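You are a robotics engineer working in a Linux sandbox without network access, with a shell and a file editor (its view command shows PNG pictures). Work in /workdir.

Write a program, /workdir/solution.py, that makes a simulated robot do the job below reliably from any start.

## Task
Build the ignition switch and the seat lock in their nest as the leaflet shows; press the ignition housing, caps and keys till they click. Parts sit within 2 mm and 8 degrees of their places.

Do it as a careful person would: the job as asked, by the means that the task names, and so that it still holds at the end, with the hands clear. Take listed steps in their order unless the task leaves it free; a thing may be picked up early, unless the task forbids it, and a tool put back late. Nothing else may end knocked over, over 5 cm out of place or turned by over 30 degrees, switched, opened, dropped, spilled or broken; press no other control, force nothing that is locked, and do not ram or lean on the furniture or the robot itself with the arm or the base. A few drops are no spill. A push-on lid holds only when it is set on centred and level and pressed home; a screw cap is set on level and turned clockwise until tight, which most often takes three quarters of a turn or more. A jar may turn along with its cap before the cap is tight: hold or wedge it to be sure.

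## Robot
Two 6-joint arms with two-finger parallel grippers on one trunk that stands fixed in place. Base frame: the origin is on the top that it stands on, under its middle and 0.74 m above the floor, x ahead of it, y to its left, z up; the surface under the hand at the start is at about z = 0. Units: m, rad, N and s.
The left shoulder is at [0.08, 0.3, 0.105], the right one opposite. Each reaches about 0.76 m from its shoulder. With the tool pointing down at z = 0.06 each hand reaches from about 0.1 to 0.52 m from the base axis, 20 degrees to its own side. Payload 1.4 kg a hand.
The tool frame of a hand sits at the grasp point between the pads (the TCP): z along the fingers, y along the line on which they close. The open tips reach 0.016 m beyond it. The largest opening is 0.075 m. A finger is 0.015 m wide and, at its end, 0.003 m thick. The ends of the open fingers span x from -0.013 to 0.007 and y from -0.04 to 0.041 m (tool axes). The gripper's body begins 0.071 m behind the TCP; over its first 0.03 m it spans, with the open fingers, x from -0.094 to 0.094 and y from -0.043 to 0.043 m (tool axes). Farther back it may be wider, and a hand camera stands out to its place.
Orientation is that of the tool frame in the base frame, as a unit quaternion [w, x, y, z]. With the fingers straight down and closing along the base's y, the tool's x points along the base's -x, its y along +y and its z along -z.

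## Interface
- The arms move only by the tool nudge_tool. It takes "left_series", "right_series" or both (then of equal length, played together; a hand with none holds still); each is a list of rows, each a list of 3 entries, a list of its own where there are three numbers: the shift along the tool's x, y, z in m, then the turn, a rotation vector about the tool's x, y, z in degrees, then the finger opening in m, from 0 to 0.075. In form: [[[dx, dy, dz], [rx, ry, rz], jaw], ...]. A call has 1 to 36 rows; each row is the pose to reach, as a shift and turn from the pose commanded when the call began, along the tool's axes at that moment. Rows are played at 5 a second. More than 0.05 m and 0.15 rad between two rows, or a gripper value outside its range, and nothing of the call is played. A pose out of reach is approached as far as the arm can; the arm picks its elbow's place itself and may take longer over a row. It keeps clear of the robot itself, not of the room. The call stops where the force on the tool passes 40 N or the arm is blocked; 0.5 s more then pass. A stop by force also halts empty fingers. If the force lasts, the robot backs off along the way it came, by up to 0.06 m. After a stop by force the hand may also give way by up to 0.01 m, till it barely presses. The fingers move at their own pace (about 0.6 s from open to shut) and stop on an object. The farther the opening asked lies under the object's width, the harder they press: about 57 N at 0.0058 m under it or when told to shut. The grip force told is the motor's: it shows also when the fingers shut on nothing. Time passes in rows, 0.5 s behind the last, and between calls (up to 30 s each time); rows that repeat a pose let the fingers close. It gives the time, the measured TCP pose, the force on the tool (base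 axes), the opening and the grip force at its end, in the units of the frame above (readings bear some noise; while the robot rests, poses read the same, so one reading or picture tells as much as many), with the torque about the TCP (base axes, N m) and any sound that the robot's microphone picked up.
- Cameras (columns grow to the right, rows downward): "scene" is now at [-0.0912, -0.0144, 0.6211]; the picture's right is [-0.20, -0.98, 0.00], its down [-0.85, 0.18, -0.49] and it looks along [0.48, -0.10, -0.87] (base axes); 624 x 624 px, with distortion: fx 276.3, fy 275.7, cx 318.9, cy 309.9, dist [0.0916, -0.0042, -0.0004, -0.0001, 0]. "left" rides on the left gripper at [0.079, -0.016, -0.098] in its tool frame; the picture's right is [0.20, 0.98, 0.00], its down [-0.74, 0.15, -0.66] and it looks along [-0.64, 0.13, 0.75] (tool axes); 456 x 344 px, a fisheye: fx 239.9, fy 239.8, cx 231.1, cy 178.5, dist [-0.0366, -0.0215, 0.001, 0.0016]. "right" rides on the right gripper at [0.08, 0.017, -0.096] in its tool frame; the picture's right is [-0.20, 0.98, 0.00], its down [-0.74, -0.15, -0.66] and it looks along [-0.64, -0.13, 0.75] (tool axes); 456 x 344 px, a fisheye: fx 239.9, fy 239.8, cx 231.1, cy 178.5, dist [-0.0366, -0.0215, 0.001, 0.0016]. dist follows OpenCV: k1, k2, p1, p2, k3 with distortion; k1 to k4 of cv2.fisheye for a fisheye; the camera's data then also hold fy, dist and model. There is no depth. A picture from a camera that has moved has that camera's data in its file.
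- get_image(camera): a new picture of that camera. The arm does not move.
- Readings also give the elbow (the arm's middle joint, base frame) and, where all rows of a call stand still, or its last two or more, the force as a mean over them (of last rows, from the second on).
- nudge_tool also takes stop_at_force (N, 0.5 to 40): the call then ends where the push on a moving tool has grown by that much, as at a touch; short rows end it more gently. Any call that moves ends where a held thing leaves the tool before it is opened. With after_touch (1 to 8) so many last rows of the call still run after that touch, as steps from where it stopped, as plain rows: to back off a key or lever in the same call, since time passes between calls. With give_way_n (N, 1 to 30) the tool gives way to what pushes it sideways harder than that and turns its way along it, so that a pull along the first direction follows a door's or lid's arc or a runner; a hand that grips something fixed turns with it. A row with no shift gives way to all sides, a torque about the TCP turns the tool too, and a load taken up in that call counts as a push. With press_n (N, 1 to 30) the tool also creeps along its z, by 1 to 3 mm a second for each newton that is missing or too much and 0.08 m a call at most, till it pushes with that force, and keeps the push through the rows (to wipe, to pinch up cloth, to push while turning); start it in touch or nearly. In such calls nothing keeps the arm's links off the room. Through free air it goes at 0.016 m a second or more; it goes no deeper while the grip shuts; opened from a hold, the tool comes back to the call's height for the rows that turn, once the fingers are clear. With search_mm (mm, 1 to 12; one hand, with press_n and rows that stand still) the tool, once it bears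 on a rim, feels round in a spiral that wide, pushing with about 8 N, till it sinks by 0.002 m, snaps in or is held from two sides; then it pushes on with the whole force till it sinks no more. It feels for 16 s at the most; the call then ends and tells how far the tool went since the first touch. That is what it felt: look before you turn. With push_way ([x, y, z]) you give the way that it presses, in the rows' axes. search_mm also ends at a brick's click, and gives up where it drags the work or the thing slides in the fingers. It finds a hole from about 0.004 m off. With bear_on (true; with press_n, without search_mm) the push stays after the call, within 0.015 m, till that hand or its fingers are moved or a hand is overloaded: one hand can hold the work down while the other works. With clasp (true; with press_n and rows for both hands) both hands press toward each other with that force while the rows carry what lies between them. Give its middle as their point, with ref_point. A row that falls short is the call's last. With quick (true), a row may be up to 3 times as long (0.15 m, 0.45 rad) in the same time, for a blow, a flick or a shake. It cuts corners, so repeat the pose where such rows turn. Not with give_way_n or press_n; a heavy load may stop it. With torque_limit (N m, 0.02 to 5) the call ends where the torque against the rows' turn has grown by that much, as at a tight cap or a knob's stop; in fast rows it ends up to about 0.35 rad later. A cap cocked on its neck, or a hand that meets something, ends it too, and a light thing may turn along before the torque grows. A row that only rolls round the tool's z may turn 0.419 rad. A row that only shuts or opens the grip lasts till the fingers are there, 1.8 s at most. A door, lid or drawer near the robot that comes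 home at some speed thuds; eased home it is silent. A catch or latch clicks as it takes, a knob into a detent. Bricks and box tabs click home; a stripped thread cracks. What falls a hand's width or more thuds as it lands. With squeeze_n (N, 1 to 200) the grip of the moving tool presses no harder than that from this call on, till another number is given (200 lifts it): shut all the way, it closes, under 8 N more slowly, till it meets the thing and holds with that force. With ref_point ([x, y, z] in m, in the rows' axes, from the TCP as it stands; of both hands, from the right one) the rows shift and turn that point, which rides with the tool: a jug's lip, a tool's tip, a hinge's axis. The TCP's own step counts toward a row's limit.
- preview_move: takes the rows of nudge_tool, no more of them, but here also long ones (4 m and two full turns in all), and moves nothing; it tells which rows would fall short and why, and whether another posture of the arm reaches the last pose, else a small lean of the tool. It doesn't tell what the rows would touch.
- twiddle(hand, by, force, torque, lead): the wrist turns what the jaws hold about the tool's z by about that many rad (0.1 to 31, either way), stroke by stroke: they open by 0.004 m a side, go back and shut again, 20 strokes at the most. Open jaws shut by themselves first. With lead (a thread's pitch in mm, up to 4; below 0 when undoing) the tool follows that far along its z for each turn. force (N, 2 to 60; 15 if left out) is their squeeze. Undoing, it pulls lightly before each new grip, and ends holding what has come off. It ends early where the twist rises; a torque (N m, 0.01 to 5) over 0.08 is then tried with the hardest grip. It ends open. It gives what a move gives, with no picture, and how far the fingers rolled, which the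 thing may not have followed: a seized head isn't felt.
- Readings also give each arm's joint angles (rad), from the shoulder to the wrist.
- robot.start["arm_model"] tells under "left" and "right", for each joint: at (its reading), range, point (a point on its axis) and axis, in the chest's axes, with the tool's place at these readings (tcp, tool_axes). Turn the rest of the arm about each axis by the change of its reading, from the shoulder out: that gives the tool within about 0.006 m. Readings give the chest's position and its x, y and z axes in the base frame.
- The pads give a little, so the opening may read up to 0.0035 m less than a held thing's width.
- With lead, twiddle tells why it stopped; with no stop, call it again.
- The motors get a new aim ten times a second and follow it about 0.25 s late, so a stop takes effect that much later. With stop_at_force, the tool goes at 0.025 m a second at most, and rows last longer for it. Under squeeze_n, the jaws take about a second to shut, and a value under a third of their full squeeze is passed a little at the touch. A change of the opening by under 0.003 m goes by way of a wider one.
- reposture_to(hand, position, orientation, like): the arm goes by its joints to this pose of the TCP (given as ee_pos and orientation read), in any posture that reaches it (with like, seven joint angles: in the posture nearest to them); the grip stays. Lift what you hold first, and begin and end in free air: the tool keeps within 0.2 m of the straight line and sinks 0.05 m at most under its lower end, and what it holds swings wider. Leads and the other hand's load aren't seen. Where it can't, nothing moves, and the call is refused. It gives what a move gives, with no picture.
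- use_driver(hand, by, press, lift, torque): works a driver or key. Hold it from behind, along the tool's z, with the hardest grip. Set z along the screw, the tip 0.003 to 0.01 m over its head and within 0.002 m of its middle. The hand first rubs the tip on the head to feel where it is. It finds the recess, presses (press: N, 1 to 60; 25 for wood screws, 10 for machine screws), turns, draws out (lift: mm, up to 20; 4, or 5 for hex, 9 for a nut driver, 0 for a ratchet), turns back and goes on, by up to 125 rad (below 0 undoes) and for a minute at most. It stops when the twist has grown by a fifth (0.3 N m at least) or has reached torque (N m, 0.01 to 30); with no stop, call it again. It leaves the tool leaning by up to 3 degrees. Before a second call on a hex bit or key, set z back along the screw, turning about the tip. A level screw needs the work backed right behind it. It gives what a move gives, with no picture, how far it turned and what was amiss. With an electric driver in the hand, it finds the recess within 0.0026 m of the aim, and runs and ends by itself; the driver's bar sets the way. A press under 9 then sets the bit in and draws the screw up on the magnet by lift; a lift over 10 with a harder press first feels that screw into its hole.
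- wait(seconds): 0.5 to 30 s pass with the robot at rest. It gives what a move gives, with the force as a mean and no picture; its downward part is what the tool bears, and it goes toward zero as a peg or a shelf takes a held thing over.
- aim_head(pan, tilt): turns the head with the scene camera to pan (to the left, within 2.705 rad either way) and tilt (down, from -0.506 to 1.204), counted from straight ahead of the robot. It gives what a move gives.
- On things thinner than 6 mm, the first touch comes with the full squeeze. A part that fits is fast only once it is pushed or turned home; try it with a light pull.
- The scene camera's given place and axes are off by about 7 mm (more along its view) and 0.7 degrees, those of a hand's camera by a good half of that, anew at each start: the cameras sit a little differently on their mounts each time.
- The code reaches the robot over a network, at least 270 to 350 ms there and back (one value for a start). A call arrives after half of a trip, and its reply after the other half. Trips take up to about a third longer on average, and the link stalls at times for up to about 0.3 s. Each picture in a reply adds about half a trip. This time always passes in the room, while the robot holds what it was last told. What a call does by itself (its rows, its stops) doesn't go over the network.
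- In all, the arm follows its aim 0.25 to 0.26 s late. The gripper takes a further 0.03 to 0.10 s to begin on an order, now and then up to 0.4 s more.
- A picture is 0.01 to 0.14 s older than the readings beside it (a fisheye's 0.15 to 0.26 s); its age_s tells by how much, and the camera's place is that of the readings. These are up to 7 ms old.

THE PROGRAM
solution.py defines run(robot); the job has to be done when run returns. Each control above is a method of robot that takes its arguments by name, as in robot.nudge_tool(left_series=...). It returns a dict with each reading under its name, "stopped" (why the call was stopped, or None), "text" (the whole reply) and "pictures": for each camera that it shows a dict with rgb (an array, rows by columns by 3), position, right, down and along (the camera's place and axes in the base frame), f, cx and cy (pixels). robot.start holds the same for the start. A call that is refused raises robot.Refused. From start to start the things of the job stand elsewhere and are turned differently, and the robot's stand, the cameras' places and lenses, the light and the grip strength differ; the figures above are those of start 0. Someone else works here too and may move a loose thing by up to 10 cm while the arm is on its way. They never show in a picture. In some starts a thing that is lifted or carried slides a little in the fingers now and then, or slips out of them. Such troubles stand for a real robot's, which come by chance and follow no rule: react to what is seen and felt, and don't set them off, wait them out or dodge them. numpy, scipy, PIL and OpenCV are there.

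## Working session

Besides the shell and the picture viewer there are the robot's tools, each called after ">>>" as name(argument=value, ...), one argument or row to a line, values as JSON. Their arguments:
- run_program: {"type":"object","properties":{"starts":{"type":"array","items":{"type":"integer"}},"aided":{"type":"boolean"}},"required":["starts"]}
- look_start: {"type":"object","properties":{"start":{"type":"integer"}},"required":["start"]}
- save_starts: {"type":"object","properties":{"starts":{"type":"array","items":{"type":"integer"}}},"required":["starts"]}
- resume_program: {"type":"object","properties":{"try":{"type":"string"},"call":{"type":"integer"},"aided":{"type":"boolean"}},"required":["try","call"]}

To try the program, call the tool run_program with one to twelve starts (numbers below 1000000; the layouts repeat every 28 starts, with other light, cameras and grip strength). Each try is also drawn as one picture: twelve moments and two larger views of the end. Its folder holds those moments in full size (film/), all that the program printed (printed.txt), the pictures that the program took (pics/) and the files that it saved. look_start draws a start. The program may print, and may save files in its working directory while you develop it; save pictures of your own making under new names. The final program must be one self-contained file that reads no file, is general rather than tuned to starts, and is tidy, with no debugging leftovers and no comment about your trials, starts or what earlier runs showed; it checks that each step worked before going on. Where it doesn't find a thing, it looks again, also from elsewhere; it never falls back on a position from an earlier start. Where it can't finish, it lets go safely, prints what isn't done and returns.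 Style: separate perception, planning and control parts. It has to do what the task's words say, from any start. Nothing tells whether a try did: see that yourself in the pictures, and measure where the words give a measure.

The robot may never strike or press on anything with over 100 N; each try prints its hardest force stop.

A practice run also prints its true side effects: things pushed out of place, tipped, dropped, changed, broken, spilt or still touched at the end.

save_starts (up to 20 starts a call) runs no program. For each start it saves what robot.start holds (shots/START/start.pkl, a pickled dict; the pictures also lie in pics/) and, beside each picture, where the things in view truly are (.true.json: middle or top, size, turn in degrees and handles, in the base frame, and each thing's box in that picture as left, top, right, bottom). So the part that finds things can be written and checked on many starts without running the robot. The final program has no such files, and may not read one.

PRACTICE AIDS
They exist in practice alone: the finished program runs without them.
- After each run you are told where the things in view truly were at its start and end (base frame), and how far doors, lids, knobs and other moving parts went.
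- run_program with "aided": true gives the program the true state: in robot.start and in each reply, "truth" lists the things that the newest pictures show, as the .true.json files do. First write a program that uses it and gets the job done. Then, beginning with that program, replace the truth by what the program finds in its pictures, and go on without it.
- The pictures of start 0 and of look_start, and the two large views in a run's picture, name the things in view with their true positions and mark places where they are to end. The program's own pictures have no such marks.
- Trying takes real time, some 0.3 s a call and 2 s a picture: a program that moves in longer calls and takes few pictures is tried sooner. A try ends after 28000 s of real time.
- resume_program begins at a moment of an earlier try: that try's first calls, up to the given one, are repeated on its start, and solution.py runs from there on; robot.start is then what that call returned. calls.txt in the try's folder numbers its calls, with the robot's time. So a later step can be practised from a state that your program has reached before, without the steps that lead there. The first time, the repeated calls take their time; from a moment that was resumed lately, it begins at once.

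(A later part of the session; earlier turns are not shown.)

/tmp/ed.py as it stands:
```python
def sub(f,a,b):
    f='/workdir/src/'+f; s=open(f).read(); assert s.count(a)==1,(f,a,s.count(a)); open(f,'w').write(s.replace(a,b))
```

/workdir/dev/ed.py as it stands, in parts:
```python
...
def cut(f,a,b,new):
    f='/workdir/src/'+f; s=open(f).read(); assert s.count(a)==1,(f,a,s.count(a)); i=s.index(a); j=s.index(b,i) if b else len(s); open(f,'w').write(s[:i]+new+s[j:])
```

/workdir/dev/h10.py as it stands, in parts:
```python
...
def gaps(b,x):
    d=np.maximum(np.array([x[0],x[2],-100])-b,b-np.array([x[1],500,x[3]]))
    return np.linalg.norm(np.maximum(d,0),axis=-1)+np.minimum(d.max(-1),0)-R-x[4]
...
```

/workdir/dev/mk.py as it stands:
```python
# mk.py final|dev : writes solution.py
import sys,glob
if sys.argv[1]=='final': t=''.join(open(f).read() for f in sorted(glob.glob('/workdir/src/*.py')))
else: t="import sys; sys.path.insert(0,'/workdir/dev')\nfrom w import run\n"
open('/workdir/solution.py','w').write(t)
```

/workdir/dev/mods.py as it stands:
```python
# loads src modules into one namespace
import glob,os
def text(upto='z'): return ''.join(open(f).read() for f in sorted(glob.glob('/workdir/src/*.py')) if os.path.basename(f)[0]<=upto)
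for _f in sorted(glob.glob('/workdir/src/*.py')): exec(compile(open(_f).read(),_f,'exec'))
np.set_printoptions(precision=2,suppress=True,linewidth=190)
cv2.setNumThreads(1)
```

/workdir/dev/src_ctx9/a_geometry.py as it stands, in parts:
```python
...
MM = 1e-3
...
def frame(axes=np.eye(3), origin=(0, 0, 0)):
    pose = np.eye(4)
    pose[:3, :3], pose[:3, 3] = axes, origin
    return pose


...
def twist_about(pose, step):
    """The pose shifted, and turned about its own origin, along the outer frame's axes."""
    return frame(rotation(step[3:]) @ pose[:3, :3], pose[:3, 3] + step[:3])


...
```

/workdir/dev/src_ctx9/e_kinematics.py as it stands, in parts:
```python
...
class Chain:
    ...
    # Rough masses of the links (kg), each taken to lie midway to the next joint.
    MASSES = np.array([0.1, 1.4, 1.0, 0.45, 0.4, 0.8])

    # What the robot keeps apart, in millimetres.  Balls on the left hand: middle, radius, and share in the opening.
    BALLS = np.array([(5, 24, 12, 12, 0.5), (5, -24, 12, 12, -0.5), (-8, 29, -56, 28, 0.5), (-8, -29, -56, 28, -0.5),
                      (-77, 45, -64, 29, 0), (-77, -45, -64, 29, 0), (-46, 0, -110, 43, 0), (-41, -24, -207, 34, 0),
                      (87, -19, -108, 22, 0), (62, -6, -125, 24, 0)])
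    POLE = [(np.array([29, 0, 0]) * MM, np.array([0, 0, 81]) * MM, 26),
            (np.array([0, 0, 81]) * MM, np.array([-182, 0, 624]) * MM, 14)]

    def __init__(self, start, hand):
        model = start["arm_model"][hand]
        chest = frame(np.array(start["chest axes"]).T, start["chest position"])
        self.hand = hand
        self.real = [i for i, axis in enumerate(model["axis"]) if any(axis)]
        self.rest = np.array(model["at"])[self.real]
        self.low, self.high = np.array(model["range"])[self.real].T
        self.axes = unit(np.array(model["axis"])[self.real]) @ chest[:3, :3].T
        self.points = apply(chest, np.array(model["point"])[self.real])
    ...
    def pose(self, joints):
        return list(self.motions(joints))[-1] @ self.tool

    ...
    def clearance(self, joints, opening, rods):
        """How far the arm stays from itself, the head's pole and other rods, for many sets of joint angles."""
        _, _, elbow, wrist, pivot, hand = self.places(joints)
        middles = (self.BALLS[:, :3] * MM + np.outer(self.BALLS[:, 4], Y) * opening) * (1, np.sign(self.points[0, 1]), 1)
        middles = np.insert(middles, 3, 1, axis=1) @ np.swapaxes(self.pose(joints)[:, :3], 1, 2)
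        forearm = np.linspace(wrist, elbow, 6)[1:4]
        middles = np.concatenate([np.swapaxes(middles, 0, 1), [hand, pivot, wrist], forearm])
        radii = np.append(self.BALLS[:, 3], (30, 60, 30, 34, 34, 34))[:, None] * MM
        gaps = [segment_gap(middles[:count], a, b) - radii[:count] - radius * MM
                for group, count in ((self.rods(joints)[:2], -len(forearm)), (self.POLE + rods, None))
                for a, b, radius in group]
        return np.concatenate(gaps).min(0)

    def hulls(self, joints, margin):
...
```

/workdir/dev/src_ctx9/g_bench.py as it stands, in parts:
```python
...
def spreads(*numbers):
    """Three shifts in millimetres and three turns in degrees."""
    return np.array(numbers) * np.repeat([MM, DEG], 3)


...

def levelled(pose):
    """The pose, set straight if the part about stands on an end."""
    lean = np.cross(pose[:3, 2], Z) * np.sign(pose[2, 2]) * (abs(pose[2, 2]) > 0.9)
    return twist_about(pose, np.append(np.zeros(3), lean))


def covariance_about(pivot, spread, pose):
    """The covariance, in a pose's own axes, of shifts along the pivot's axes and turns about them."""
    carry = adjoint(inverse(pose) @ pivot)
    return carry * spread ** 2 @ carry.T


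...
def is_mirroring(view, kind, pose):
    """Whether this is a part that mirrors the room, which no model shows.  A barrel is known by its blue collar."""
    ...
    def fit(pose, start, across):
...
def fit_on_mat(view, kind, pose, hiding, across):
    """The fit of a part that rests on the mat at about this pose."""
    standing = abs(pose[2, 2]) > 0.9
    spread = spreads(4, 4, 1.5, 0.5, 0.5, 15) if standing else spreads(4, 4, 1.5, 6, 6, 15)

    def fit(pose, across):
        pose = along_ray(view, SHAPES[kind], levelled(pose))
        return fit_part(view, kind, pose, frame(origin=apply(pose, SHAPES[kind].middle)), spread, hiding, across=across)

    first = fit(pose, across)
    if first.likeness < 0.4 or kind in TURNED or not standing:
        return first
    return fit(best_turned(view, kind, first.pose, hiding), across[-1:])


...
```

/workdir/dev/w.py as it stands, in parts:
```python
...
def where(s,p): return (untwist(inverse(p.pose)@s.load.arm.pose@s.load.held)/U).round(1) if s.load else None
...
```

```bash
cd /workdir && sed -n 421,720p src/g_bench.py; cat src/c_models.py
```

```text
    def complete(self):
        """Whether all parts are surely known."""
        return sum(part.score > self.SURE_SCORE for part in self.assigned()) == sum(self.stock.values())

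    def next_spot(self, start):
        """The odd spot to go to from here, or None if there is no need; those beside known things come last."""
        if self.complete():
            self.parts = [part for part in self.parts if part.score > self.SURE_SCORE]
            self.spots.clear()
        hulls = self.hulls()

        def remoteness(spot):
            room = min(flat_gap(hull, spot) for hull in hulls)
            return np.linalg.norm(spot - start) + (room < 30 * MM) + (spot[0] > 0.22)
        return min(self.spots, key=remoteness, default=None)

    def parts_of(self, kind):
        return [part for part in self.assigned() if part.kind == kind]

    def add_part(self, kind, pose, fixture):
        self.parts.append(Part({kind: Match(1, pose)}, True, fixture))

    def add_built(self, kind, pose):
        self.built.append(Body(SHAPES[kind], pose))
        self.stock[kind] -= 1

    def expect(self, kind, spot):
        """Notes that a part should have come to rest about here, in whatever attitude."""
        self.dropped.add(kind)
        self.blanks.clear()
        gap = min(flat_gap(hull, spot) for hull in hulls_of(self.fixtures.values()))
        self.last_seen, self.suspects = spot, [spot] * bool(gap < 40 * MM)
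        self.spots += [spot] * bool(gap > 20 * MM)

    def forget(self, part):
        """Leaves it to the next look what there is in a part's place."""
        self.parts.remove(part)
        self.last_seen = part.spot
        (self.suspects if part.hemmed else self.spots).append(part.spot)

    def dismiss(self, spot):
        self.spots = [other for other in self.spots if other is not spot]
        self.blanks.append(spot)

    def start_afresh(self):
        """Keeps only what is sure."""
        self.parts = [part for part in self.assigned() if part.score > self.SURE_SCORE]
        self.blanks.clear()
        self.swept[:] = 0

    def unswept_spot(self, start, level):
        """The nearest spot on the mat that has not been searched to this level, or None; it then counts as searched."""
        grid, left = self.grid, np.zeros_like(self.swept)
        grid.fill(left, np.array(list(product(*(self.edges + [[0.04], [-0.04]]).T))), 1)
        for hull in [grown(hull, 12 * MM) for hull in self.hulls()] + mounting(self.calibration):
            grid.fill(left, hull, 0)
        room = cv2.distanceTransform(left * (self.swept < level), cv2.DIST_L2, 5) * grid.cell
        spots, rooms = grid.place(np.argwhere(room > 12 * MM)), room[room > 12 * MM]
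        if not len(spots):
            return None
        spot = spots[np.argmin(np.linalg.norm(spots - start, axis=1) - 3 * np.minimum(rooms, 0.06))]
        grid.fill(self.swept, grown([(*spot, 0)], 35 * MM), 2)
        return spot

    def landmark_near(self, spot, reach):
        """The name of the nearest landmark within reach of a spot, or None."""
        gaps = {name: min(flat_gap(hull, spot) for hull in hulls_of([self.fixtures[name]])) for name in self.landmarks}
        return min((name for name in gaps if gaps[name] < reach), key=gaps.get, default=None)

    def suspect_everything(self, hint):
        """Has the hint and all landmarks searched from several sides."""
        self.suspects += [hint] + [self.fixtures[name].pose[:2, 3] for name in self.landmarks]

    def next_suspect(self):
        """The next spot to be searched from several sides, or None; those close to it go with it."""
        known = [part.spot for part in self.parts if part.score > self.SURE_SCORE]
        open_ones = [spot for spot in self.suspects if all(np.linalg.norm(spot - other) > 12 * MM for other in known)]
        self.suspects = [spot for spot in open_ones if np.linalg.norm(spot - open_ones[0]) > 60 * MM]
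        return open_ones[0] if open_ones else None

    # ---- from the scene camera

    @staticmethod
    def find_fixture(overview, name, known):
        match = overview.fixture(name, known)
        if match.score < 0.5:
            return None
        pose = along_ray(overview.view, SHAPES[name], match.pose)
        pose = fit_pose(overview.view, SHAPES[name], pose, spreads(10, 10, 0.5, 0.1, 0.1, 6), across=(40, 80)).pose
        return shift(*pose[:2, 3]) @ turn(Z, heading(pose[:, 0]))

    @classmethod
    def find_nest(cls, view):
        overview = Overview(view, middle=(0.3, 0))
        leaflet = overview.crop(overview.mat_edges()).leaflet()
        return cls.find_fixture(overview, "nest", hulls_of([Body(SHAPES["leaflet"], leaflet.pose)]))

    def survey(self, view):
        overview = Overview(view)
        edges = overview.mat_edges()
        self.edges = np.array([np.minimum(self.edges[0], edges[0]), np.maximum(self.edges[1], edges[1])])
        leaflet = overview.crop(self.edges).leaflet()
        if leaflet.score > 0.6:
            self.fixtures["leaflet"] = Body(SHAPES["leaflet"], leaflet.pose)
        self.cartons = overview.cartons()
        for name, looks, slots in (("barrel stand", "barrel stand", []), ("key holder", "full key holder", self.KEY_SLOTS)):
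            pose = None if name in self.fixtures else self.find_fixture(overview, looks, self.hulls())
            if pose is not None:
                self.fixtures[name] = Body(SHAPES[name], pose)
                self.landmarks[name] = self.calibration.add_landmark(pose, spreads(8, 8, 0.3, 0.1, 0.1, 4))
                for slot in slots:
                    self.add_part("key", pose @ slot, name)
        self.spots = [spot for spot in self.spots if not overview.has_seen(spot)]
        self.note_spots(view, np.zeros(2), 1.0)
        before, self.before = self.before, Overview(view, level=10 * MM).crop(self.edges)
        if before and np.allclose(before.view.pose, view.pose, atol=1e-3):
            fresh = self.before.fresh_spots(before, [grown(hull, 8 * MM) for hull in hulls_of(self.built)])
            self.suspects = sorted(fresh[:4], key=lambda spot: np.linalg.norm(spot - self.last_seen))

    # ---- from the hand cameras: things on the mat

    def note_spots(self, view, middle, radius):
        overview = Overview(view, level=10 * MM).crop(self.edges + [[0.03], [-0.03]])
        free = overview.open_ground([grown(hull, 8 * MM) for hull in self.hulls()])
        searched = (free > 0) & (np.linalg.norm(overview.points[..., :2] - middle, axis=2) < radius)
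        self.swept[searched] = np.maximum(self.swept[searched], 2 if view.fingers else 1)
        for spot in overview.odd_spots(free):
            apart = [np.linalg.norm(spot - other) for other in self.spots + self.blanks]
            if np.linalg.norm(spot - middle) < radius and min(apart, default=1) > 30 * MM:
                self.spots.append(spot)

    def in_clear_view(self, view, spot):
        room = Body(Shape([Cone(BLACK, 0, 30, 25)]), shift(*spot))
        return (np.linalg.norm(view.eye - room.pose[:3, 3]) < 0.3 and view.shows(room.pose[:3, 3], 50) and
                Patch(view, apply(room.pose, room.shape.corners), 0, 2, view.fingers + self.bodies()).valid.mean() > 0.85)

    def examine(self, view, spot):
        """Settles what lies at a spot; the part, if it is one."""
        candidates = [(kind, way) for kind, count in self.stock.items() if count
                      for way in attitudes(kind, kind in self.dropped)]
        matches = classify(view, spot, candidates, view.fingers + self.bodies()) if candidates else {}
        if max((match.score for match in matches.values()), default=0) < self.LEAST_SCORE:
            self.dismiss(spot)
            return None
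        part = Part(matches)
        self.spots = [other for other in self.spots if other is not spot and np.linalg.norm(other - part.spot) > 30 * MM]
        self.parts.append(part)
        return part

    def look_round(self, view, spot):
        """Examines the odd spots in clear view: all round if a part is missing, else near the spot."""
        self.note_spots(view, spot, 0.1 if self.complete() else 0.16)
        for other in list(self.spots):
            if any(other is left for left in self.spots) and self.in_clear_view(view, other):
                self.examine(view, other)

    @staticmethod
    def is_grazing(view, part):
        """Whether the view is too flat to tell how far away a part rests."""
        return unit(view.eye - part.pose[:3, 3])[2] < 0.6

    def review(self, view, part):
        """Takes a second look at a part, which may have been moved, and round it; the part as it is now."""
        if part.hemmed or self.is_grazing(view, part):
            again = part if self.pinpoint(view, part) else None
        else:
            self.forget(part)
            again = self.examine(view, self.spots[-1])
            if again and np.linalg.norm(again.spot - part.spot) < 10 * MM:
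                for kind in again.matches.keys() & part.matches.keys():
                    score = 0.6 * again.matches[kind].score + 0.4 * part.matches[kind].score
                    again.matches[kind] = again.matches[kind]._replace(score=score)
        self.look_round(view, part.spot)
        return again

    def pinpoint(self, view, part):
        """Refines a part's pose from close by; forgets the part if it is not there."""
        kind, others = part.kind, self.near(part.pose, but=part)
        if part.fixture:
            self.sight_fixture(view, part.fixture)
            pose = best_turned(view, kind, part.pose, view.fingers, others, 0.08)
            fit = fit_part(view, kind, pose, pose, spreads(0.6, 0.6, 0.6, 1, 1, 3), view.fingers, others)
        else:
            hiding, backdrop = (view.fingers, others) if part.hemmed else (view.fingers + others, ())
            pose = best_match(view, SHAPES[kind], [part.pose], 8, hiding, across=60).pose
            if part.hemmed or self.is_grazing(view, part):
                pose = best_turned(view, kind, pose, hiding, backdrop, 0.08)
                pivot = pose @ shift(*SHAPES[kind].middle)
                fit = fit_part(view, kind, pose, pivot, spreads(1.5, 1.5, 1.5, 2, 2, 3), hiding, backdrop)
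            else:
                fit = fit_on_mat(view, kind, pose, hiding, (40, 80))
        if fit.likeness < (0.2 if is_mirroring(view, kind, fit.pose) else 0.4):
            self.forget(part)
            return False
        if part.fixture != "key holder":
            part.pose = fit.pose
        return True

    def locate(self, views, kind, spot, likely):
        """Looks for a part round a spot that several views show, among the things that stand there."""
        if kind == "key" and "key holder" in self.fixtures:
            likely = likely + [self.fixtures["key holder"].pose @ slot for slot in self.KEY_SLOTS]
        views = [self.calibration.place(view) for view in views]
        likely = [pose for pose in likely if np.linalg.norm(pose[:2, 3] - spot) < 0.1]
        match = search_round(views, kind, spot, self.bodies(), likely)
        if match:
            middle = apply(match.pose, SHAPES[kind].middle)
            on_mat = resting(SHAPES[kind], frame(levelled(match.pose)[:3, :3]), middle[:2])
            raised = middle[2] > apply(on_mat, SHAPES[kind].middle)[2] + 1.5 * MM
            self.add_part(kind, match.pose if raised else on_mat, self.landmark_near(middle[:2], 50 * MM))
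            self.suspects.clear()

    # ---- from the hand cameras: the calibration

    def sight_fingers(self, view):
        """Learns how the camera sits on the hand, from the wide open fingers."""
        view = copy(view)
        view.pose, view.valid = self.calibration.mount(view.stance.hand), view.valid.copy()
        view.valid[215:] = 0
        shape = finger_shape(view.opening)
        start = best_match(view, shape, [np.eye(4)], 15, across=80).pose
        fit = fit_pose(view, shape, np.eye(4), spreads(4, 4, 4, 0.3, 0.3, 0.3), start=start, across=(60, 130, 260))
        if fit.likeness > 0.45:
            covariance = 4 * np.linalg.inv(fit.information + 1e3 * np.eye(6)) + np.diag(spreads(.3, .3, .3, .2, .2, .2) ** 2)
            self.calibration.add_sighting(view.stance, None, inverse(view.pose) @ fit.pose, covariance)

    def sight_fixture(self, view, name, hiding=()):
        """Sharpens the calibration, and with it the view's pose, by a fixture; whether it was made out."""
        (shape, pose), number = self.fixtures[name], self.landmarks[name]
        self.calibration.place(view)
        doubt = self.calibration.doubt(view.stance, number)
        hiding = [*view.fingers, *hiding]
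        others = [body for body in self.near(pose) if body.shape is not shape]
        start, across = pose, (80, 160)
        if np.diag(doubt)[:3].max() > (1.5 * MM) ** 2:
            poses = [pose @ turn(Z, yaw * DEG) for yaw in (-4, 0, 4)]
            start, across = best_match(view, shape, poses, 45, hiding + others, across=50).pose, (40, 80, 160)
        hiding += [Body(body.shape, start @ inverse(pose) @ body.pose) for body in others]
        spread = 9 * doubt + np.diag(spreads(1, 1, 1, 0.6, 0.6, 0.6) ** 2)
        fit = fit_pose(view, shape, pose, spread, hiding, start=start, across=across)
        if fit.likeness < 0.48:
            return False
        covariance = 4 * np.linalg.inv(fit.information + 100 * np.eye(6)) + np.diag(spreads(.05, .05, .05, .03, .03, .03) ** 2)
        self.calibration.add_sighting(view.stance, number, inverse(view.pose) @ fit.pose, covariance)
        self.calibration.place(view)
        self.fixtures[name] = Body(shape, self.calibration.landmark(number))
        for part in self.parts:
            if part.fixture == name:
                part.pose = self.fixtures[name].pose @ inverse(pose) @ part.pose
        return True

    # ---- from the hand cameras: a part on its way

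    def fit_held(self, view, kind, held, spread, start=None):
        pose, hiding = view.tool @ held, view.fingers * (kind != "key")
        spread = spread * (1, 1, 1, 1, 1, 0.1 if kind == "key" else 1)
        backdrop = self.near(pose) + view.fingers * (not hiding)
        return fit_part(view, kind, pose, view.tool @ PADS, spread, hiding, backdrop, start)

    def as_taken(self, view, load):
        """The load as it sits between the fingers before it is lifted."""
        held = inverse(view.tool) @ self.fit_held(view, load.kind, load.held, spreads(2, 0.5, 0.7, 0.7, 1.2, 6)).pose
        return load._replace(taken=held, held=held, view=view)

    def in_hand(self, view, load):
        """The load as it is now seen to sit in the hand: much as it was taken, unless it has slid."""
        kind, shape, pads = load.kind, SHAPES[load.kind], view.tool @ PADS
        taken, key = view.tool @ load.taken, kind == "key"
        steady = self.fit_held(view, kind, load.taken, spreads(1, 0.4, 0.7, 0.5, 1.2, 5), view.tool @ load.held)
        moved = np.linalg.norm(np.subtract(*(view.pixels(apply(pose, shape.middle)) for pose in (steady.pose, taken))))
        narrower = view.opening < load.opening - MM
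        if not narrower and stays_put(load.view, view, Body(shape, load.view.tool @ load.taken), load.view.fingers * (not key)):
            return load._replace(held=inverse(view.tool) @ steady.pose if moved < 2 else load.taken)
        start = steady.pose if moved > 3 else None
        if narrower or steady.likeness < 0.6:
            guesses = [shift(z=-drop * MM) @ pads @ turn(Y, angle * DEG) @ inverse(pads) @ taken
                       for drop in np.arange(-4.5, 25, 1.5) for angle in (-10, 0, 10)]
            judge = judge_among(view, [Body(shape, pose) for pose in guesses], view.fingers * (not key),
                                self.near(taken) + view.fingers * key)
            guess = max(guesses + [steady.pose], key=partial(judge.gain, shape))
            if narrower or judge.gain(shape, guess) > 1.3 * judge.gain(shape, steady.pose):
                start = guess
        if start is None:
            return load._replace(held=inverse(view.tool) @ steady.pose)
        held = inverse(view.tool) @ self.fit_held(view, kind, load.taken, spreads(1.5, 0.5, 10, 0.7, 6, 6), start).pose
        return load._replace(opening=view.opening, taken=held, held=held, view=view)

    def in_nest(self, view, kind, pose):
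        """The fit of a part that was let go at this pose in the nest."""
        shape = SHAPES[kind]
        self.sight_fixture(view, "nest", [Body(shape, pose)])
        return fit_part(view, kind, pose, pose, spreads(0.4, 0.4, 2.5, 1, 1, 8), view.fingers, self.near(pose))
BLACK = Paint((-0.21, 0.0), (-0.23, 0.0))
HOLLOW = Paint((-0.24, -0.04), (-0.27, -0.05))
FINGER = Paint((-0.38, 0.0), (-0.41, 0.07))
SLATE = Paint((-0.23, 0.0), (-0.15, 0.09))
CREAM = Paint((0.03, 0.34), (0.41, 0.83))
POCKET = Paint((0.0, 0.3), (-0.13, 0.12))
LABEL = Paint((0.13, 0.44), (0.14, 0.51))
SLOT = Paint((-0.04, 0.22), (0.01, 0.29))
STEEL = Paint((0.0, 0.1), (0.2, 0.35))
ZINC = Paint((0.0, 0.04), (0.1, 0.19))
BORE = Paint((-0.15, 0.0), (-0.2, -0.03))
GLINT = Paint((-0.08, 0.05), (0.28, 0.3))
CHROME = Paint((-0.06, 0.0), (0.02, 0.25))
GREASED = Paint((-0.17, 0.0), (-0.05, 0.34))
BRASS = Paint((-0.1, 0.6), (0.0, 0.8))
BLUE = Paint((-0.15, -0.44), (-0.08, -0.2))


def finger_shape(opening):
    """Both fingers in the tool's frame."""
    # z, the back and the front along x, the inner and the outer face along y
    sections = [(-66, -50, 7.4, 3.1, 24), (-47.3, -47.2, 7.4, 3.1, 21.9), (-7, -23.7, 7, 0.3, 6.4), (16, -4.7, 7, 0, 3)]
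    solids = []
    for side in (1, -1):
        levels = [(z, back, front, *sorted(side * (opening / MM / 2 + y) for y in faces))
                  for z, back, front, *faces in sections]
        solids += [Wedge(FINGER, a, b) for a, b in zip(levels, levels[1:])]
    return Shape(solids)


def screws(level, x, y):
    return [Cone(STEEL, level, level + 1.8, 4.3, 3, x=a * x, y=b * y) for a, b in product((-1, 1), repeat=2)]


def nest_shape():
    return Shape([
        block(SLATE, 0, 6.1, 42.2, 88.2), block(CREAM, 6.1, 12, 30, 70),
        block(LABEL, 6.1, 6.25, 4.9, 23.4, x=-36.1, y=32), block(LABEL, 6.1, 6.25, 4.9, 17.2, x=-36.1, y=-42),
        Cone(POCKET, 6.15, 12.01, 15.5, y=32, cut=True), block(POCKET, 6.15, 12.01, 12.3, 6.6, x=-12.3, y=32, cut=True),
        Cone(POCKET, 6.15, 12.01, 11.5, y=-42, cut=True), block(POCKET, 6.15, 12.01, 8.8, 4.6, x=8.8, y=-42, cut=True),
        Cone(STEEL, 12, 29.7, 2.3, y=10), Cone(STEEL, 12, 29.7, 2.3, y=54), *screws(6.1, 35.2, 81.2)])


def rack_solids(height):
    return [block(SLATE, 0, 3, 17.2, 53.1), block(CREAM, 3, height, 17.1, 38.2)] + screws(3, 10, 46.2)


def bevelled(paint, edge, z0, z1, radius, bevel):
    """A cylinder whose upper edge is broken."""
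    return [Cone(paint, z0, z1 - bevel, radius), Cone(edge, z1 - bevel, z1 - 0.02, radius, radius - bevel),
            Cone(paint, z1 - 1, z1, radius - bevel - 0.02)]


def housing_solids(radius, shoulder, neck):
    return bevelled(ZINC, GLINT, 0, shoulder, radius, 0.8) + bevelled(ZINC, GLINT, shoulder, 29, neck, 0.7) + [
        Cone(BORE, 2, 29, 7, cut=True), Cone(GLINT, 27.5, 29.01, 7, 7.75, cut=True)]


def ear_solids(z0, z1, reach, radius, hole):
    return [block(ZINC, z0, z1 - 0.01, radius, reach)] + [
        solid for y in (-reach, reach)
        for solid in (Cone(ZINC, z0, z1, radius, y=y), Cone(HOLLOW, z0 - 0.1, z1 + 0.1, hole, y=y, cut=True))]


def cap_solids(paint, edge, radius, height, hole):
    return bevelled(paint, edge, 0, height, radius, 0.9) + [
        Cone(HOLLOW, -0.1, height - 3, radius - 2.6, cut=True), Cone(paint, height - 3.1, height, hole, cut=True),
        Cone(edge, height - 0.5, height + 0.01, hole, hole + 0.5, cut=True)]


def key_solids(y=0, foot=0):
    # z, half the width, half the thickness
    blade = (0, 0.8, 1), (4, 3.5, 1), (28.4, 3.5, 1)
    bow = (28.4, 8.2, 2.5), (32.3, 11.1, 2.8), (48.5, 11.1, 2.8), (50.6, 8.6, 2.5)
    solids = []
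    for paint, sections in ((STEEL, blade), (BLACK, bow)):
        levels = [(foot + z, -wide, wide, y - thick, y + thick) for z, wide, thick in sections]
        solids += [Wedge(paint, a, b) for a, b in zip(levels, levels[1:])]
    return solids


# Each part stands on z = 0 round its own z axis, and is turned as it is to sit in the nest.
SHAPES = {
    "nest": nest_shape(),
    "key holder": Shape(rack_solids(33.5) + [block(POCKET, 6, 34, 4.3, 1.3, y=y, cut=True) for y in (-21, 21)]),
    "full key holder": Shape(rack_solids(33.5) + key_solids(-21, 5.7) + key_solids(21, 5.7)),
    "barrel stand": Shape(rack_solids(18.6) + [Cone(POCKET, 3, 19, 6.9, y=y, cut=True) for y in (-21, 21)]),
    "contact block": Shape([Cone(BLACK, 0, 14, 15), block(BLACK, 0, 14.05, 12, 6, x=-12),
                            Cone(CREAM, 14, 19, 10), block(SLOT, 15.5, 20, 2.2, 4.3, cut=True)]
                           + [block(BRASS, 3.5, 10.5, 0.3, 1.5, x=-24, y=y) for y in (-2.9, 2.9)]),
    "ignition housing": Shape(housing_solids(14.05, 22, 10.7) + ear_solids(0, 5, 22, 7.3, 3.35)),
    "seat housing": Shape(housing_solids(11, 23, 9.25) + ear_solids(9.4, 11.9, 15.4, 5.35, 2.6)
                          + [block(ZINC, 0, 12.2, 4.5, 4, x=12.5)]),
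    "barrel": Shape([block(GREASED, 0, 3, 1.5, 4), Cone(GREASED, 3, 29.4, 6.2), Cone(BLUE, 29.4, 32.4, 7.5),
                     Cone(GREASED, 32.4, 34, 6.7), block(HOLLOW, 28, 35, 4, 1.27, cut=True)]),
    "black cap": Shape(cap_solids(BLACK, BLACK, 14.1, 16, 5.85)),
    "silver cap": Shape(cap_solids(CHROME, GLINT, 12.1, 15, 5.45)),
    "key": Shape(key_solids()),
    "leaflet": Shape([block(LABEL, 0, 13.5 * step, 97 - 3.9 * step, 212, x=90 + 3.9 * step) for step in range(1, 21)]),
    "gripper": Shape([block(FINGER, -101, -71, 47, 65, x=-47), block(FINGER, -125, -71, 50, 43, x=50),
                      block(FINGER, -250, -101, 45, 45, x=-44)]),
}
```

```bash
cd /workdir && nproc && free -g | head -2 && ls dev | tr '\n' ' ' && cat dev/y.py dev/rec.py | head -90 && cat dev/dropstub.py && du -sh runs && df -h . | tail -1
```

```text
2
               total        used        free      shared  buff/cache   available
Mem:               3           0           3           0           0           3
__pycache__ a1.py ba.py cam.py core0.py d1.py d2.py d3.py d4.py d5.py dropstub.py e1.py e2.py e3.py e4.py e5.py e6.py e7.py ed.py feas.py final_029.py g1.py g10.py g11.py g12.py g13.py g14.py g15.py g16.py g17.py g2.py g3.py g4.py g5.py g6.py g7.py g8.py g9.py geom.json geom.py h1.py h10.py h2.py h3.py h4.py h5.py h6.py h7.py h8.py h9.py k0.py k10.py k11.py k12.py k13.py k14.py k15.py k16.py k4.py k5.py k6.py k7.py k8.py k9.py kin1.py kin2.py kin3.py l1.py l2.py l3.py l4.py lay.py lg.sh lib.py mk.py mods.py mounts.pkl n1.py nestba.py nestfit.py nestfits.pkl nestfits2.pkl old.py p1.py p2.py p3.py p4.py p5.py p6.py plot.py pr1.py pr2.py pr3.py pr4.py pr5.py pr6.py pv.py q1.py q2.py q3.py q4.py q5.py q6.py q7.py r1.py r2.py r3.py r4.py rec.py resume.py s1.py s2.py s3.py s4.py sc.py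 show.py snaps.py src_ctx3 src_ctx4 src_ctx5 src_ctx6 src_ctx7 src_ctx8 src_ctx9 st1.py stub_drop.py t1.py t2.py t3.py t4.py t5.py t6.py t7.py t8.py v1.py v2.py v3.py w.py x.py y.py # dev helpers on top of src
from mods import *
import pickle,json,builtins,sys,time
KIND={'contact block':'contact block','ignition housing':'ignition housing','seat lock housing':'seat housing','greased barrel':'barrel','black face cap':'black cap','silver face cap':'silver cap','scooter key':'key'}
U=np.repeat([MM,DEG],3)
DOWN=turn(Y,np.pi)
def axis_of(t):
    k=KIND[t['name']]; T=shift(*t['centre'][:2],t['foot_top_z'][0])@turn(Z,(t['yaw']+90)*DEG)
    return T@shift(x={'contact block':4.5*MM,'seat housing':-3*MM}.get(k,0))
# logging wrapper round the robot (dev only)
import pickle,time,builtins,numpy as np
import os
class Chunks:
    def __init__(s,name): s.name=name; s.k=0; s.f=open(name+'.pk','wb')
    def write(s,b):
        if s.f.tell()+len(b)>35e6: s.k+=1; s.f=open('%s%d.pk'%(s.name,s.k),'wb')
        s.f.write(b); s.f.flush()
    def flush(s): pass
def items(run,name,loader=pickle.load):
    k=0
    while os.path.exists(p:=f'/workdir/runs/{run}/{name}{k or ""}.pk'):
        k+=1
        with open(p,'rb') as f:
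            while True:
                try: x=loader(f)
                except Exception: break
                yield x
class Rec:
    def __init__(s,robot):
        s.r=robot; s.start=robot.start; s.Refused=robot.Refused; s.log=[]; s.truth=robot.start.get('truth'); s.n=0; s.npic=0; s.f=Chunks('log'); s.dump('start',{},robot.start)
    def dump(s,name,kw,r):
        s.f.write(pickle.dumps((name,kw,dict(r))))
    def __getattr__(s,name):
        f=getattr(s.r,name)
        def g(**kw):
            r=f(**kw); s.n+=1; s.dump(name,kw,r)
            if r.get('truth'): s.truth=r['truth']
            known=('stopped','text','clock','pictures','truth','chest','head pan','taken','_ee_pos','_orientation','_force','_wrist_torque','_opening','_joint angles','_elbow','_mean force','joints allow','stops so far')
            extra={k:v for k,v in r.items() if not any(w in k for w in known)}
            if r['stopped'] or extra: print('  [%d %.0fs]'%(s.n,r.get('clock',0)),r['stopped'] or '',extra or '')
            return r
        return g
def read(run): return list(items(run,'log'))
import sys
chance,seed=float(sys.argv[1]),int(sys.argv[2]); only=sys.argv[3].split(',') if len(sys.argv)>3 and sys.argv[3] else None; span=eval(sys.argv[4]) if len(sys.argv)>4 else (2,50)
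open('/workdir/solution.py','w').write(f'''import sys; sys.path.insert(0,'/workdir/dev')
import w, numpy as np
def run(robot):
    w.G.rng=np.random.default_rng([{seed},int(abs(robot.start['left_ee_pos'][2])*1e4+abs(robot.start['right_ee_pos'][2])*1e8)]); w.G.chance={chance}; w.G.only={only}; w.G.span={span}
    w.run(robot)
''')
2.8G	runs
/dev/vda        252G  4.4G   77G   6% /
```

```bash
cd /workdir/dev && cat ed.py && python - <<'E'
from ed import *
sub('e_kinematics.py','''            (np.array([0, 0, 81]) * MM, np.array([-182, 0, 624]) * MM, 14)]
''','''            (np.array([0, 0, 81]) * MM, np.array([-182, 0, 624]) * MM, 14)]
    PLATE = np.array([12, 208, -50]) * MM, np.array([80, 400, 38]) * MM, 8      # the left foot: corners and rounding
''')
sub('e_kinematics.py','''        return np.concatenate(gaps).min(0)
''','''        low, high, rounding = self.PLATE
        balls = np.where(Y, np.abs(middles), middles)[:len(self.BALLS)]
        gaps.append(np.linalg.norm(balls - np.clip(balls, low, high), axis=2) - radii[:len(balls)] - rounding * MM)
        return np.concatenate(gaps).min(0)
''')
sub('e_kinematics.py',"from itself, the head's pole and other rods","from itself, the head's pole, the feet and other rods")
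cut('g_bench.py','def levelled(pose):','def covariance_about','''def levelled(kind, pose):
    """The pose, set straight if the part about rests on a flat side: a key on its bow, all else on an end."""
    normal = pose[:3, 1 if kind == "key" else 2]
    lean = np.cross(normal, Z) * np.sign(normal[2]) * (abs(normal[2]) > 0.9)
    return twist_about(pose, np.append(np.zeros(3), lean))


''')
sub('g_bench.py','if standing else spreads(4, 4, 1.5, 6, 6, 15)','if standing or kind == "key" else spreads(4, 4, 1.5, 6, 6, 15)')
sub('g_bench.py','SHAPES[kind], levelled(pose))','SHAPES[kind], levelled(kind, pose))')
sub('g_bench.py','frame(levelled(match.pose)[:3, :3])','frame(levelled(kind, match.pose)[:3, :3])')
sub('g_bench.py','(0.2 if is_mirroring(view, kind, fit.pose) else 0.4):','(0.2 if is_mirroring(view, kind, fit.pose) else 0.3 if kind == "key" else 0.4):')
E
grep -n levelled ../src/*.py; head -40 h6.py; head -30 feas.py | cut -c1-200
```

```text
def sub(f,a,b):
    f='/workdir/src/'+f; s=open(f).read(); assert s.count(a)==1,(f,a,s.count(a)); open(f,'w').write(s.replace(a,b))
def cut(f,a,b,new):
    f='/workdir/src/'+f; s=open(f).read(); assert s.count(a)==1,(f,a,s.count(a)); i=s.index(a); j=s.index(b,i) if b else len(s); open(f,'w').write(s[:i]+new+s[j:])
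../src/g_bench.py:66:def levelled(kind, pose):
../src/g_bench.py:155:        pose = along_ray(view, SHAPES[kind], levelled(kind, pose))
../src/g_bench.py:629:            on_mat = resting(SHAPES[kind], frame(levelled(kind, match.pose)[:3, :3]), middle[:2])
from y import *
B,nest,n=pickle.load(open('/workdir/runs/026_start11/c338.pkl','rb')); b=B.bench
sh=SHAPES['key']
for yaw in (90,-90):
    pose=shift(z=5*MM)@resting(sh,turn(Z,yaw*DEG)@lying('key')[0],(.048,-.019)); b.add_part('key',pose,'nest'); p=b.parts[-1]
    t0=time.time(); m=B.move_for(STEPS[7],p); print(m.cost,time.time()-t0)
    t0=time.time(); arm,s,e=B.planner(but=p,bold=True).shove(p); print(time.time()-t0, arm and (arm.hand,(apply(s,Z*.016)/MM).round(),(apply(e,Z*.016)/MM).round(),lean_of(s)/DEG))
    b.parts.pop()
for x,y in ((.09,-.02),(-.09,.05),(0,-.15),(.1,.15)):
  for yaw in range(0,360,60):
    pose=resting(sh,turn(Z,yaw*DEG)@lying('key')[0],(x,y)); b.add_part('key',pose,None); p=b.parts[-1]
    m=B.move_for(STEPS[7],p); b.parts.pop()
    print(x,y,yaw,'%.1f'%m.cost,m.arm and (m.arm.hand,round(lean_of(pose@m.grips.poses[m.index])/DEG),round(lean_of(m.place.pose@m.grips.poses[m.index])/DEG),m.place.in_nest))
from x import *
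class R: pass
for s in range(28):
    r=R(); r.start=pickle.load(open(f'/workdir/shots/{s}/start.pkl','rb')); T=json.load(open(f'/workdir/shots/{s}/pics/000_scene.true.json'))['things']; rig=Rig(r)
    key=max([t['centre'] for t in T if t['name']=='scooter key'],key=lambda c:c[1]); C=rig.calibration; C.stand=inverse(shift(key[0]-.035,key[1]+.229,0))
    parts=[(KIND[t['name']],C.stand@axis_of(t)) for t in T if t['name'] in KIND]; out=[]
    for kind,home,rim in STEPS:
        opts=[(choose(rig,kind,p,home),j) for j,(k,p) in enumerate(parts) if k==kind]; n=len(opts); opts=[o for o in opts if o[0]]
        if not opts: out.append('  --- ' if n else '  ??? '); continue
        (c,arm,g,h),j=min(opts,key=lambda o:o[0][0]); parts.pop(j); out.append('%s%5.2f'%(arm.hand[0],c))
    print(s,' '.join(out))
```

```bash
cd /workdir && python dev/mk.py dev && cd dev && OMP_NUM_THREADS=1 python h6.py 2>&1 | head -12
```

```text
inf 0.1744992733001709
0.43346238136291504 ('right', array([43., 14.,  7.]), array([ 55., -31.,   7.]), np.float64(7.016709298534876e-15))
inf 0.08628034591674805
0.3691098690032959 ('right', array([ 43., -52.,   7.]), array([55., -7.,  7.]), np.float64(7.016709298534876e-15))
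0.09 -0.02 0 13.0 ('right', 10, 10, False)
0.09 -0.02 60 13.0 ('right', 10, 10, False)
0.09 -0.02 120 12.1 ('right', 0, 0, False)
0.09 -0.02 180 11.8 ('right', 0, 0, False)
0.09 -0.02 240 11.8 ('right', 0, 0, False)
0.09 -0.02 300 12.0 ('right', 0, 0, False)
-0.09 0.05 0 12.0 ('right', 0, 0, False)
-0.09 0.05 60 7.2 ('left', -30, 60, True)
```

>>> run_program(
  starts=[1038,1055,1059,1060,1062,1052],
  aided=true,
)

```text
start 1038: the program ran to its end; ended at 495 s after 237 calls; force stops 0; side effects: none; picture: runs/030_start1038/film.png
truly, at the start (base frame, m): contact block middle [0.128, -0.039, 0.01], turned 64.0 degrees; seat lock housing middle [0.37, -0.18, 0.015], turned -51.0 degrees; greased barrel middle [0.014, 0.177, 0.017], turned -120.0 degrees; greased barrel middle [0.389, 0.05, 0.017], turned 139.0 degrees; ignition housing middle [0.165, 0.129, 0.015], turned 80.0 degrees; black face cap middle [0.278, -0.111, 0.008], turned -128.0 degrees; silver face cap middle [0.271, 0.152, 0.008], turned 87.0 degrees; scooter key middle [0.283, -0.231, 0.031], turned -90.0 degrees; scooter key middle [0.283, -0.273, 0.031], turned -90.0 degrees; stock carton middle [0.6, 0.48, 0.045], turned -84.0 degrees; stock carton middle [0.61, -0.47, 0.045], turned -94.0 degrees; leaflet middle [0.549, 0.045, 0.133], turned -85.0 degrees
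truly, at the end (base frame, m): contact block middle [0.244, 0.03, 0.016], turned -91.0 degrees; seat lock housing middle [0.251, -0.044, 0.021], turned -90.0 degrees; greased barrel middle [0.248, 0.03, 0.04], turned 86.0 degrees; ignition housing middle [0.248, 0.03, 0.035], turned 91.0 degrees; black face cap middle [0.248, 0.03, 0.051], turned -158.0 degrees; silver face cap middle [0.248, -0.044, 0.037], turned 57.0 degrees; scooter key middle [0.247, -0.043, 0.042], turned -91.0 degrees; scooter key middle [0.249, 0.03, 0.056], turned 90.0 degrees; stock carton middle [0.6, 0.48, 0.045], turned -84.0 degrees; stock carton middle [0.61, -0.47, 0.045], turned -94.0 degrees

start 1055: the program ran to its end; ended at 518 s after 246 calls; force stops 0; side effects: none; picture: runs/030_start1055/film.png
truly, at the start (base frame, m): contact block middle [0.213, 0.036, 0.01], turned 105.0 degrees; seat lock housing middle [0.409, 0.089, 0.015], turned -110.0 degrees; greased barrel middle [0.317, 0.475, 0.017], turned 171.0 degrees; ignition housing middle [0.206, 0.201, 0.015], turned 102.0 degrees; black face cap middle [0.15, 0.176, 0.008], turned -34.0 degrees; silver face cap middle [0.165, -0.179, 0.008], turned -94.0 degrees; scooter key middle [0.333, -0.081, 0.031], turned -90.0 degrees; scooter key middle [0.333, -0.123, 0.031], turned -90.0 degrees; leaflet middle [0.569, 0.169, 0.133], turned -90.0 degrees; stock carton middle [0.66, -0.32, 0.045], turned -94.0 degrees; stock carton middle [0.65, 0.63, 0.045], turned -84.0 degrees
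truly, at the end (base frame, m): contact block middle [0.293, 0.18, 0.016], turned -91.0 degrees; seat lock housing middle [0.301, 0.106, 0.021], turned -91.0 degrees; greased barrel middle [0.298, 0.18, 0.04], turned 87.0 degrees; greased barrel middle [0.299, 0.107, 0.026], turned -89.0 degrees; ignition housing middle [0.298, 0.18, 0.035], turned 89.0 degrees; black face cap middle [0.298, 0.18, 0.051], turned -49.0 degrees; silver face cap middle [0.298, 0.106, 0.037], turned 41.0 degrees; scooter key middle [0.299, 0.18, 0.056], turned -90.0 degrees; scooter key middle [0.299, 0.106, 0.042], turned 90.0 degrees; stock carton middle [0.66, -0.32, 0.045], turned -94.0 degrees

start 1059: the program ran to its end; ended at 448 s after 229 calls; force stops 0; side effects: none; picture: runs/030_start1059/film.png
truly, at the start (base frame, m): contact block middle [0.321, 0.177, 0.01], turned 29.0 degrees; seat lock housing middle [0.274, -0.167, 0.015], turned -74.0 degrees; greased barrel middle [0.222, 0.204, 0.017], turned 83.0 degrees; greased barrel middle [0.228, -0.034, 0.017], turned 150.0 degrees; ignition housing middle [0.426, 0.302, 0.015], turned -129.0 degrees; black face cap middle [0.096, -0.027, 0.008], turned -101.0 degrees; silver face cap middle [0.386, 0.017, 0.008], turned 41.0 degrees; scooter key middle [0.333, -0.231, 0.031], turned -90.0 degrees; scooter key middle [0.333, -0.273, 0.031], turned -90.0 degrees; leaflet middle [0.591, 0.062, 0.133], turned -85.0 degrees; stock carton middle [0.65, 0.48, 0.045], turned -84.0 degrees; stock carton middle [0.66, -0.47, 0.045], turned -94.0 degrees
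truly, at the end (base frame, m): contact block middle [0.294, 0.03, 0.016], turned -88.0 degrees; seat lock housing middle [0.301, -0.044, 0.021], turned -89.0 degrees; greased barrel middle [0.298, 0.031, 0.04], turned 91.0 degrees; ignition housing middle [0.298, 0.03, 0.035], turned 90.0 degrees; black face cap middle [0.298, 0.03, 0.051], turned 153.0 degrees; silver face cap middle [0.298, -0.044, 0.037], turned 10.0 degrees; scooter key middle [0.297, -0.044, 0.042], turned -90.0 degrees; scooter key middle [0.299, 0.031, 0.056], turned -90.0 degrees

start 1060: the program ran to its end; ended at 477 s after 239 calls; force stops 0; side effects: none; picture: runs/030_start1060/film.png
truly, at the start (base frame, m): contact block middle [0.207, 0.116, 0.01], turned -76.0 degrees; seat lock housing middle [0.098, 0.012, 0.015], turned -91.0 degrees; greased barrel middle [0.255, 0.152, 0.017], turned 84.0 degrees; greased barrel middle [0.283, 0.319, 0.017], turned 49.0 degrees; ignition housing middle [0.351, 0.013, 0.015], turned 180.0 degrees; black face cap middle [0.353, 0.286, 0.008], turned 178.0 degrees; silver face cap middle [0.312, -0.193, 0.008], turned -100.0 degrees; scooter key middle [0.283, -0.281, 0.031], turned -90.0 degrees; scooter key middle [0.283, -0.323, 0.031], turned -90.0 degrees; leaflet middle [0.504, -0.082, 0.133], turned -90.0 degrees; stock carton middle [0.6, 0.43, 0.045], turned -84.0 degrees; stock carton middle [0.61, -0.52, 0.045], turned -94.0 degrees
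truly, at the end (base frame, m): contact block middle [0.243, -0.02, 0.016], turned -90.0 degrees; seat lock housing middle [0.251, -0.094, 0.021], turned -90.0 degrees; greased barrel middle [0.248, -0.094, 0.026], turned -90.0 degrees; ignition housing middle [0.248, -0.02, 0.035], turned 90.0 degrees; black face cap middle [0.248, -0.02, 0.051], turned 118.0 degrees; silver face cap middle [0.248, -0.094, 0.037], turned -70.0 degrees; scooter key middle [0.248, -0.02, 0.056], turned -90.0 degrees; scooter key middle [0.247, -0.094, 0.042], turned -90.0 degrees; stock carton middle [0.6, 0.43, 0.045], turned -84.0 degrees; stock carton middle [0.61, -0.52, 0.045], turned -94.0 degrees

start 1062: the program ran to its end; ended at 493 s after 249 calls; force stops 0; side effects: none; picture: runs/030_start1062/film.png
truly, at the start (base frame, m): contact block middle [0.367, 0.039, 0.01], turned 170.0 degrees; seat lock housing middle [0.115, -0.155, 0.015], turned -71.0 degrees; greased barrel middle [0.327, 0.21, 0.017], turned -67.0 degrees; greased barrel middle [0.132, 0.227, 0.017], turned -150.0 degrees; ignition housing middle [0.43, -0.008, 0.015], turned -62.0 degrees; black face cap middle [0.26, 0.151, 0.008], turned -41.0 degrees; silver face cap middle [0.19, -0.093, 0.008], turned -8.0 degrees; scooter key middle [0.333, -0.231, 0.031], turned -90.0 degrees; scooter key middle [0.333, -0.273, 0.031], turned -90.0 degrees; leaflet middle [0.585, -0.04, 0.133], turned -92.0 degrees; stock carton middle [0.65, 0.48, 0.045], turned -84.0 degrees; stock carton middle [0.66, -0.47, 0.045], turned -94.0 degrees
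truly, at the end (base frame, m): contact block middle [0.293, 0.03, 0.016], turned -89.0 degrees; seat lock housing middle [0.301, -0.044, 0.021], turned -89.0 degrees; greased barrel middle [0.298, -0.044, 0.026], turned 93.0 degrees; ignition housing middle [0.298, 0.03, 0.035], turned -91.0 degrees; black face cap middle [0.298, 0.03, 0.051], turned -56.0 degrees; silver face cap middle [0.298, -0.044, 0.037], turned -23.0 degrees; scooter key middle [0.297, -0.044, 0.042], turned -90.0 degrees; scooter key middle [0.298, 0.03, 0.056], turned -91.0 degrees; stock carton middle [0.65, 0.48, 0.045], turned -84.0 degrees; stock carton middle [0.66, -0.47, 0.045], turned -94.0 degrees

start 1052: the program ran to its end; ended at 574 s after 284 calls; force stops 0; side effects: none; picture: runs/030_start1052/film.png
truly, at the start (base frame, m): contact block middle [0.157, -0.261, 0.01], turned -11.0 degrees; seat lock housing middle [0.269, -0.345, 0.015], turned 90.0 degrees; greased barrel middle [0.223, 0.117, 0.017], turned -29.0 degrees; greased barrel middle [0.175, -0.077, 0.017], turned 157.0 degrees; ignition housing middle [0.089, 0.093, 0.015], turned -93.0 degrees; black face cap middle [0.16, 0.236, 0.008], turned -115.0 degrees; silver face cap middle [0.195, 0.023, 0.008], turned 166.0 degrees; scooter key middle [0.333, -0.281, 0.031], turned -90.0 degrees; scooter key middle [0.333, -0.323, 0.031], turned -90.0 degrees; stock carton middle [0.65, 0.43, 0.045], turned -84.0 degrees; leaflet middle [0.525, 0.013, 0.133], turned -88.0 degrees; stock carton middle [0.66, -0.52, 0.045], turned -94.0 degrees
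truly, at the end (base frame, m): contact block middle [0.293, -0.02, 0.016], turned -90.0 degrees; seat lock housing middle [0.301, -0.094, 0.021], turned -90.0 degrees; greased barrel middle [0.298, -0.02, 0.04], turned 90.0 degrees; ignition housing middle [0.298, -0.02, 0.035], turned -91.0 degrees; black face cap middle [0.298, -0.02, 0.051], turned 108.0 degrees; silver face cap middle [0.298, -0.094, 0.037], turned 137.0 degrees; scooter key middle [0.298, -0.02, 0.056], turned -90.0 degrees; scooter key middle [0.297, -0.094, 0.042], turned -90.0 degrees; stock carton middle [0.65, 0.43, 0.045], turned -84.0 degrees
```

```bash
cd /workdir; for r in runs/030_*; do echo $r; grep -h '!!\|SLID\|STOPOVER\|HOOK\|pop\|thud\|left the' $r/dbg.txt | cut -c1-150; done; ls runs/030_start1052 | tr '\n' ' '
```

```text
runs/030_start1038
!! seat lock barrel: the right arm fell short; trying again [125 272s]
runs/030_start1052
 grip right cost 7.6 lean -20 > -20 STOPOVER 97s
!! seat lock housing: the part has slipped out; trying again [116 246s]
  [117 247s] stopped in row 1 (right hand): the held thing left the tool; the commanded pose is now the measured one 
!! stopped in row 1 (right hand): the held thing left the tool; the commanded pose is now the measured one; trying again [118 249s]
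runs/030_start1055
runs/030_start1059
runs/030_start1060
runs/030_start1062
!! ignition housing: the ignition housing keeps changing its place; trying again [85 202s]
c105.pkl c125.pkl c148.pkl c167.pkl c196.pkl c221.pkl c24.pkl c253.pkl c81.pkl calls.txt dbg.txt film film.png log.pk log1.pk pics printed.txt snap.pk snap1.pk solution.py 
```

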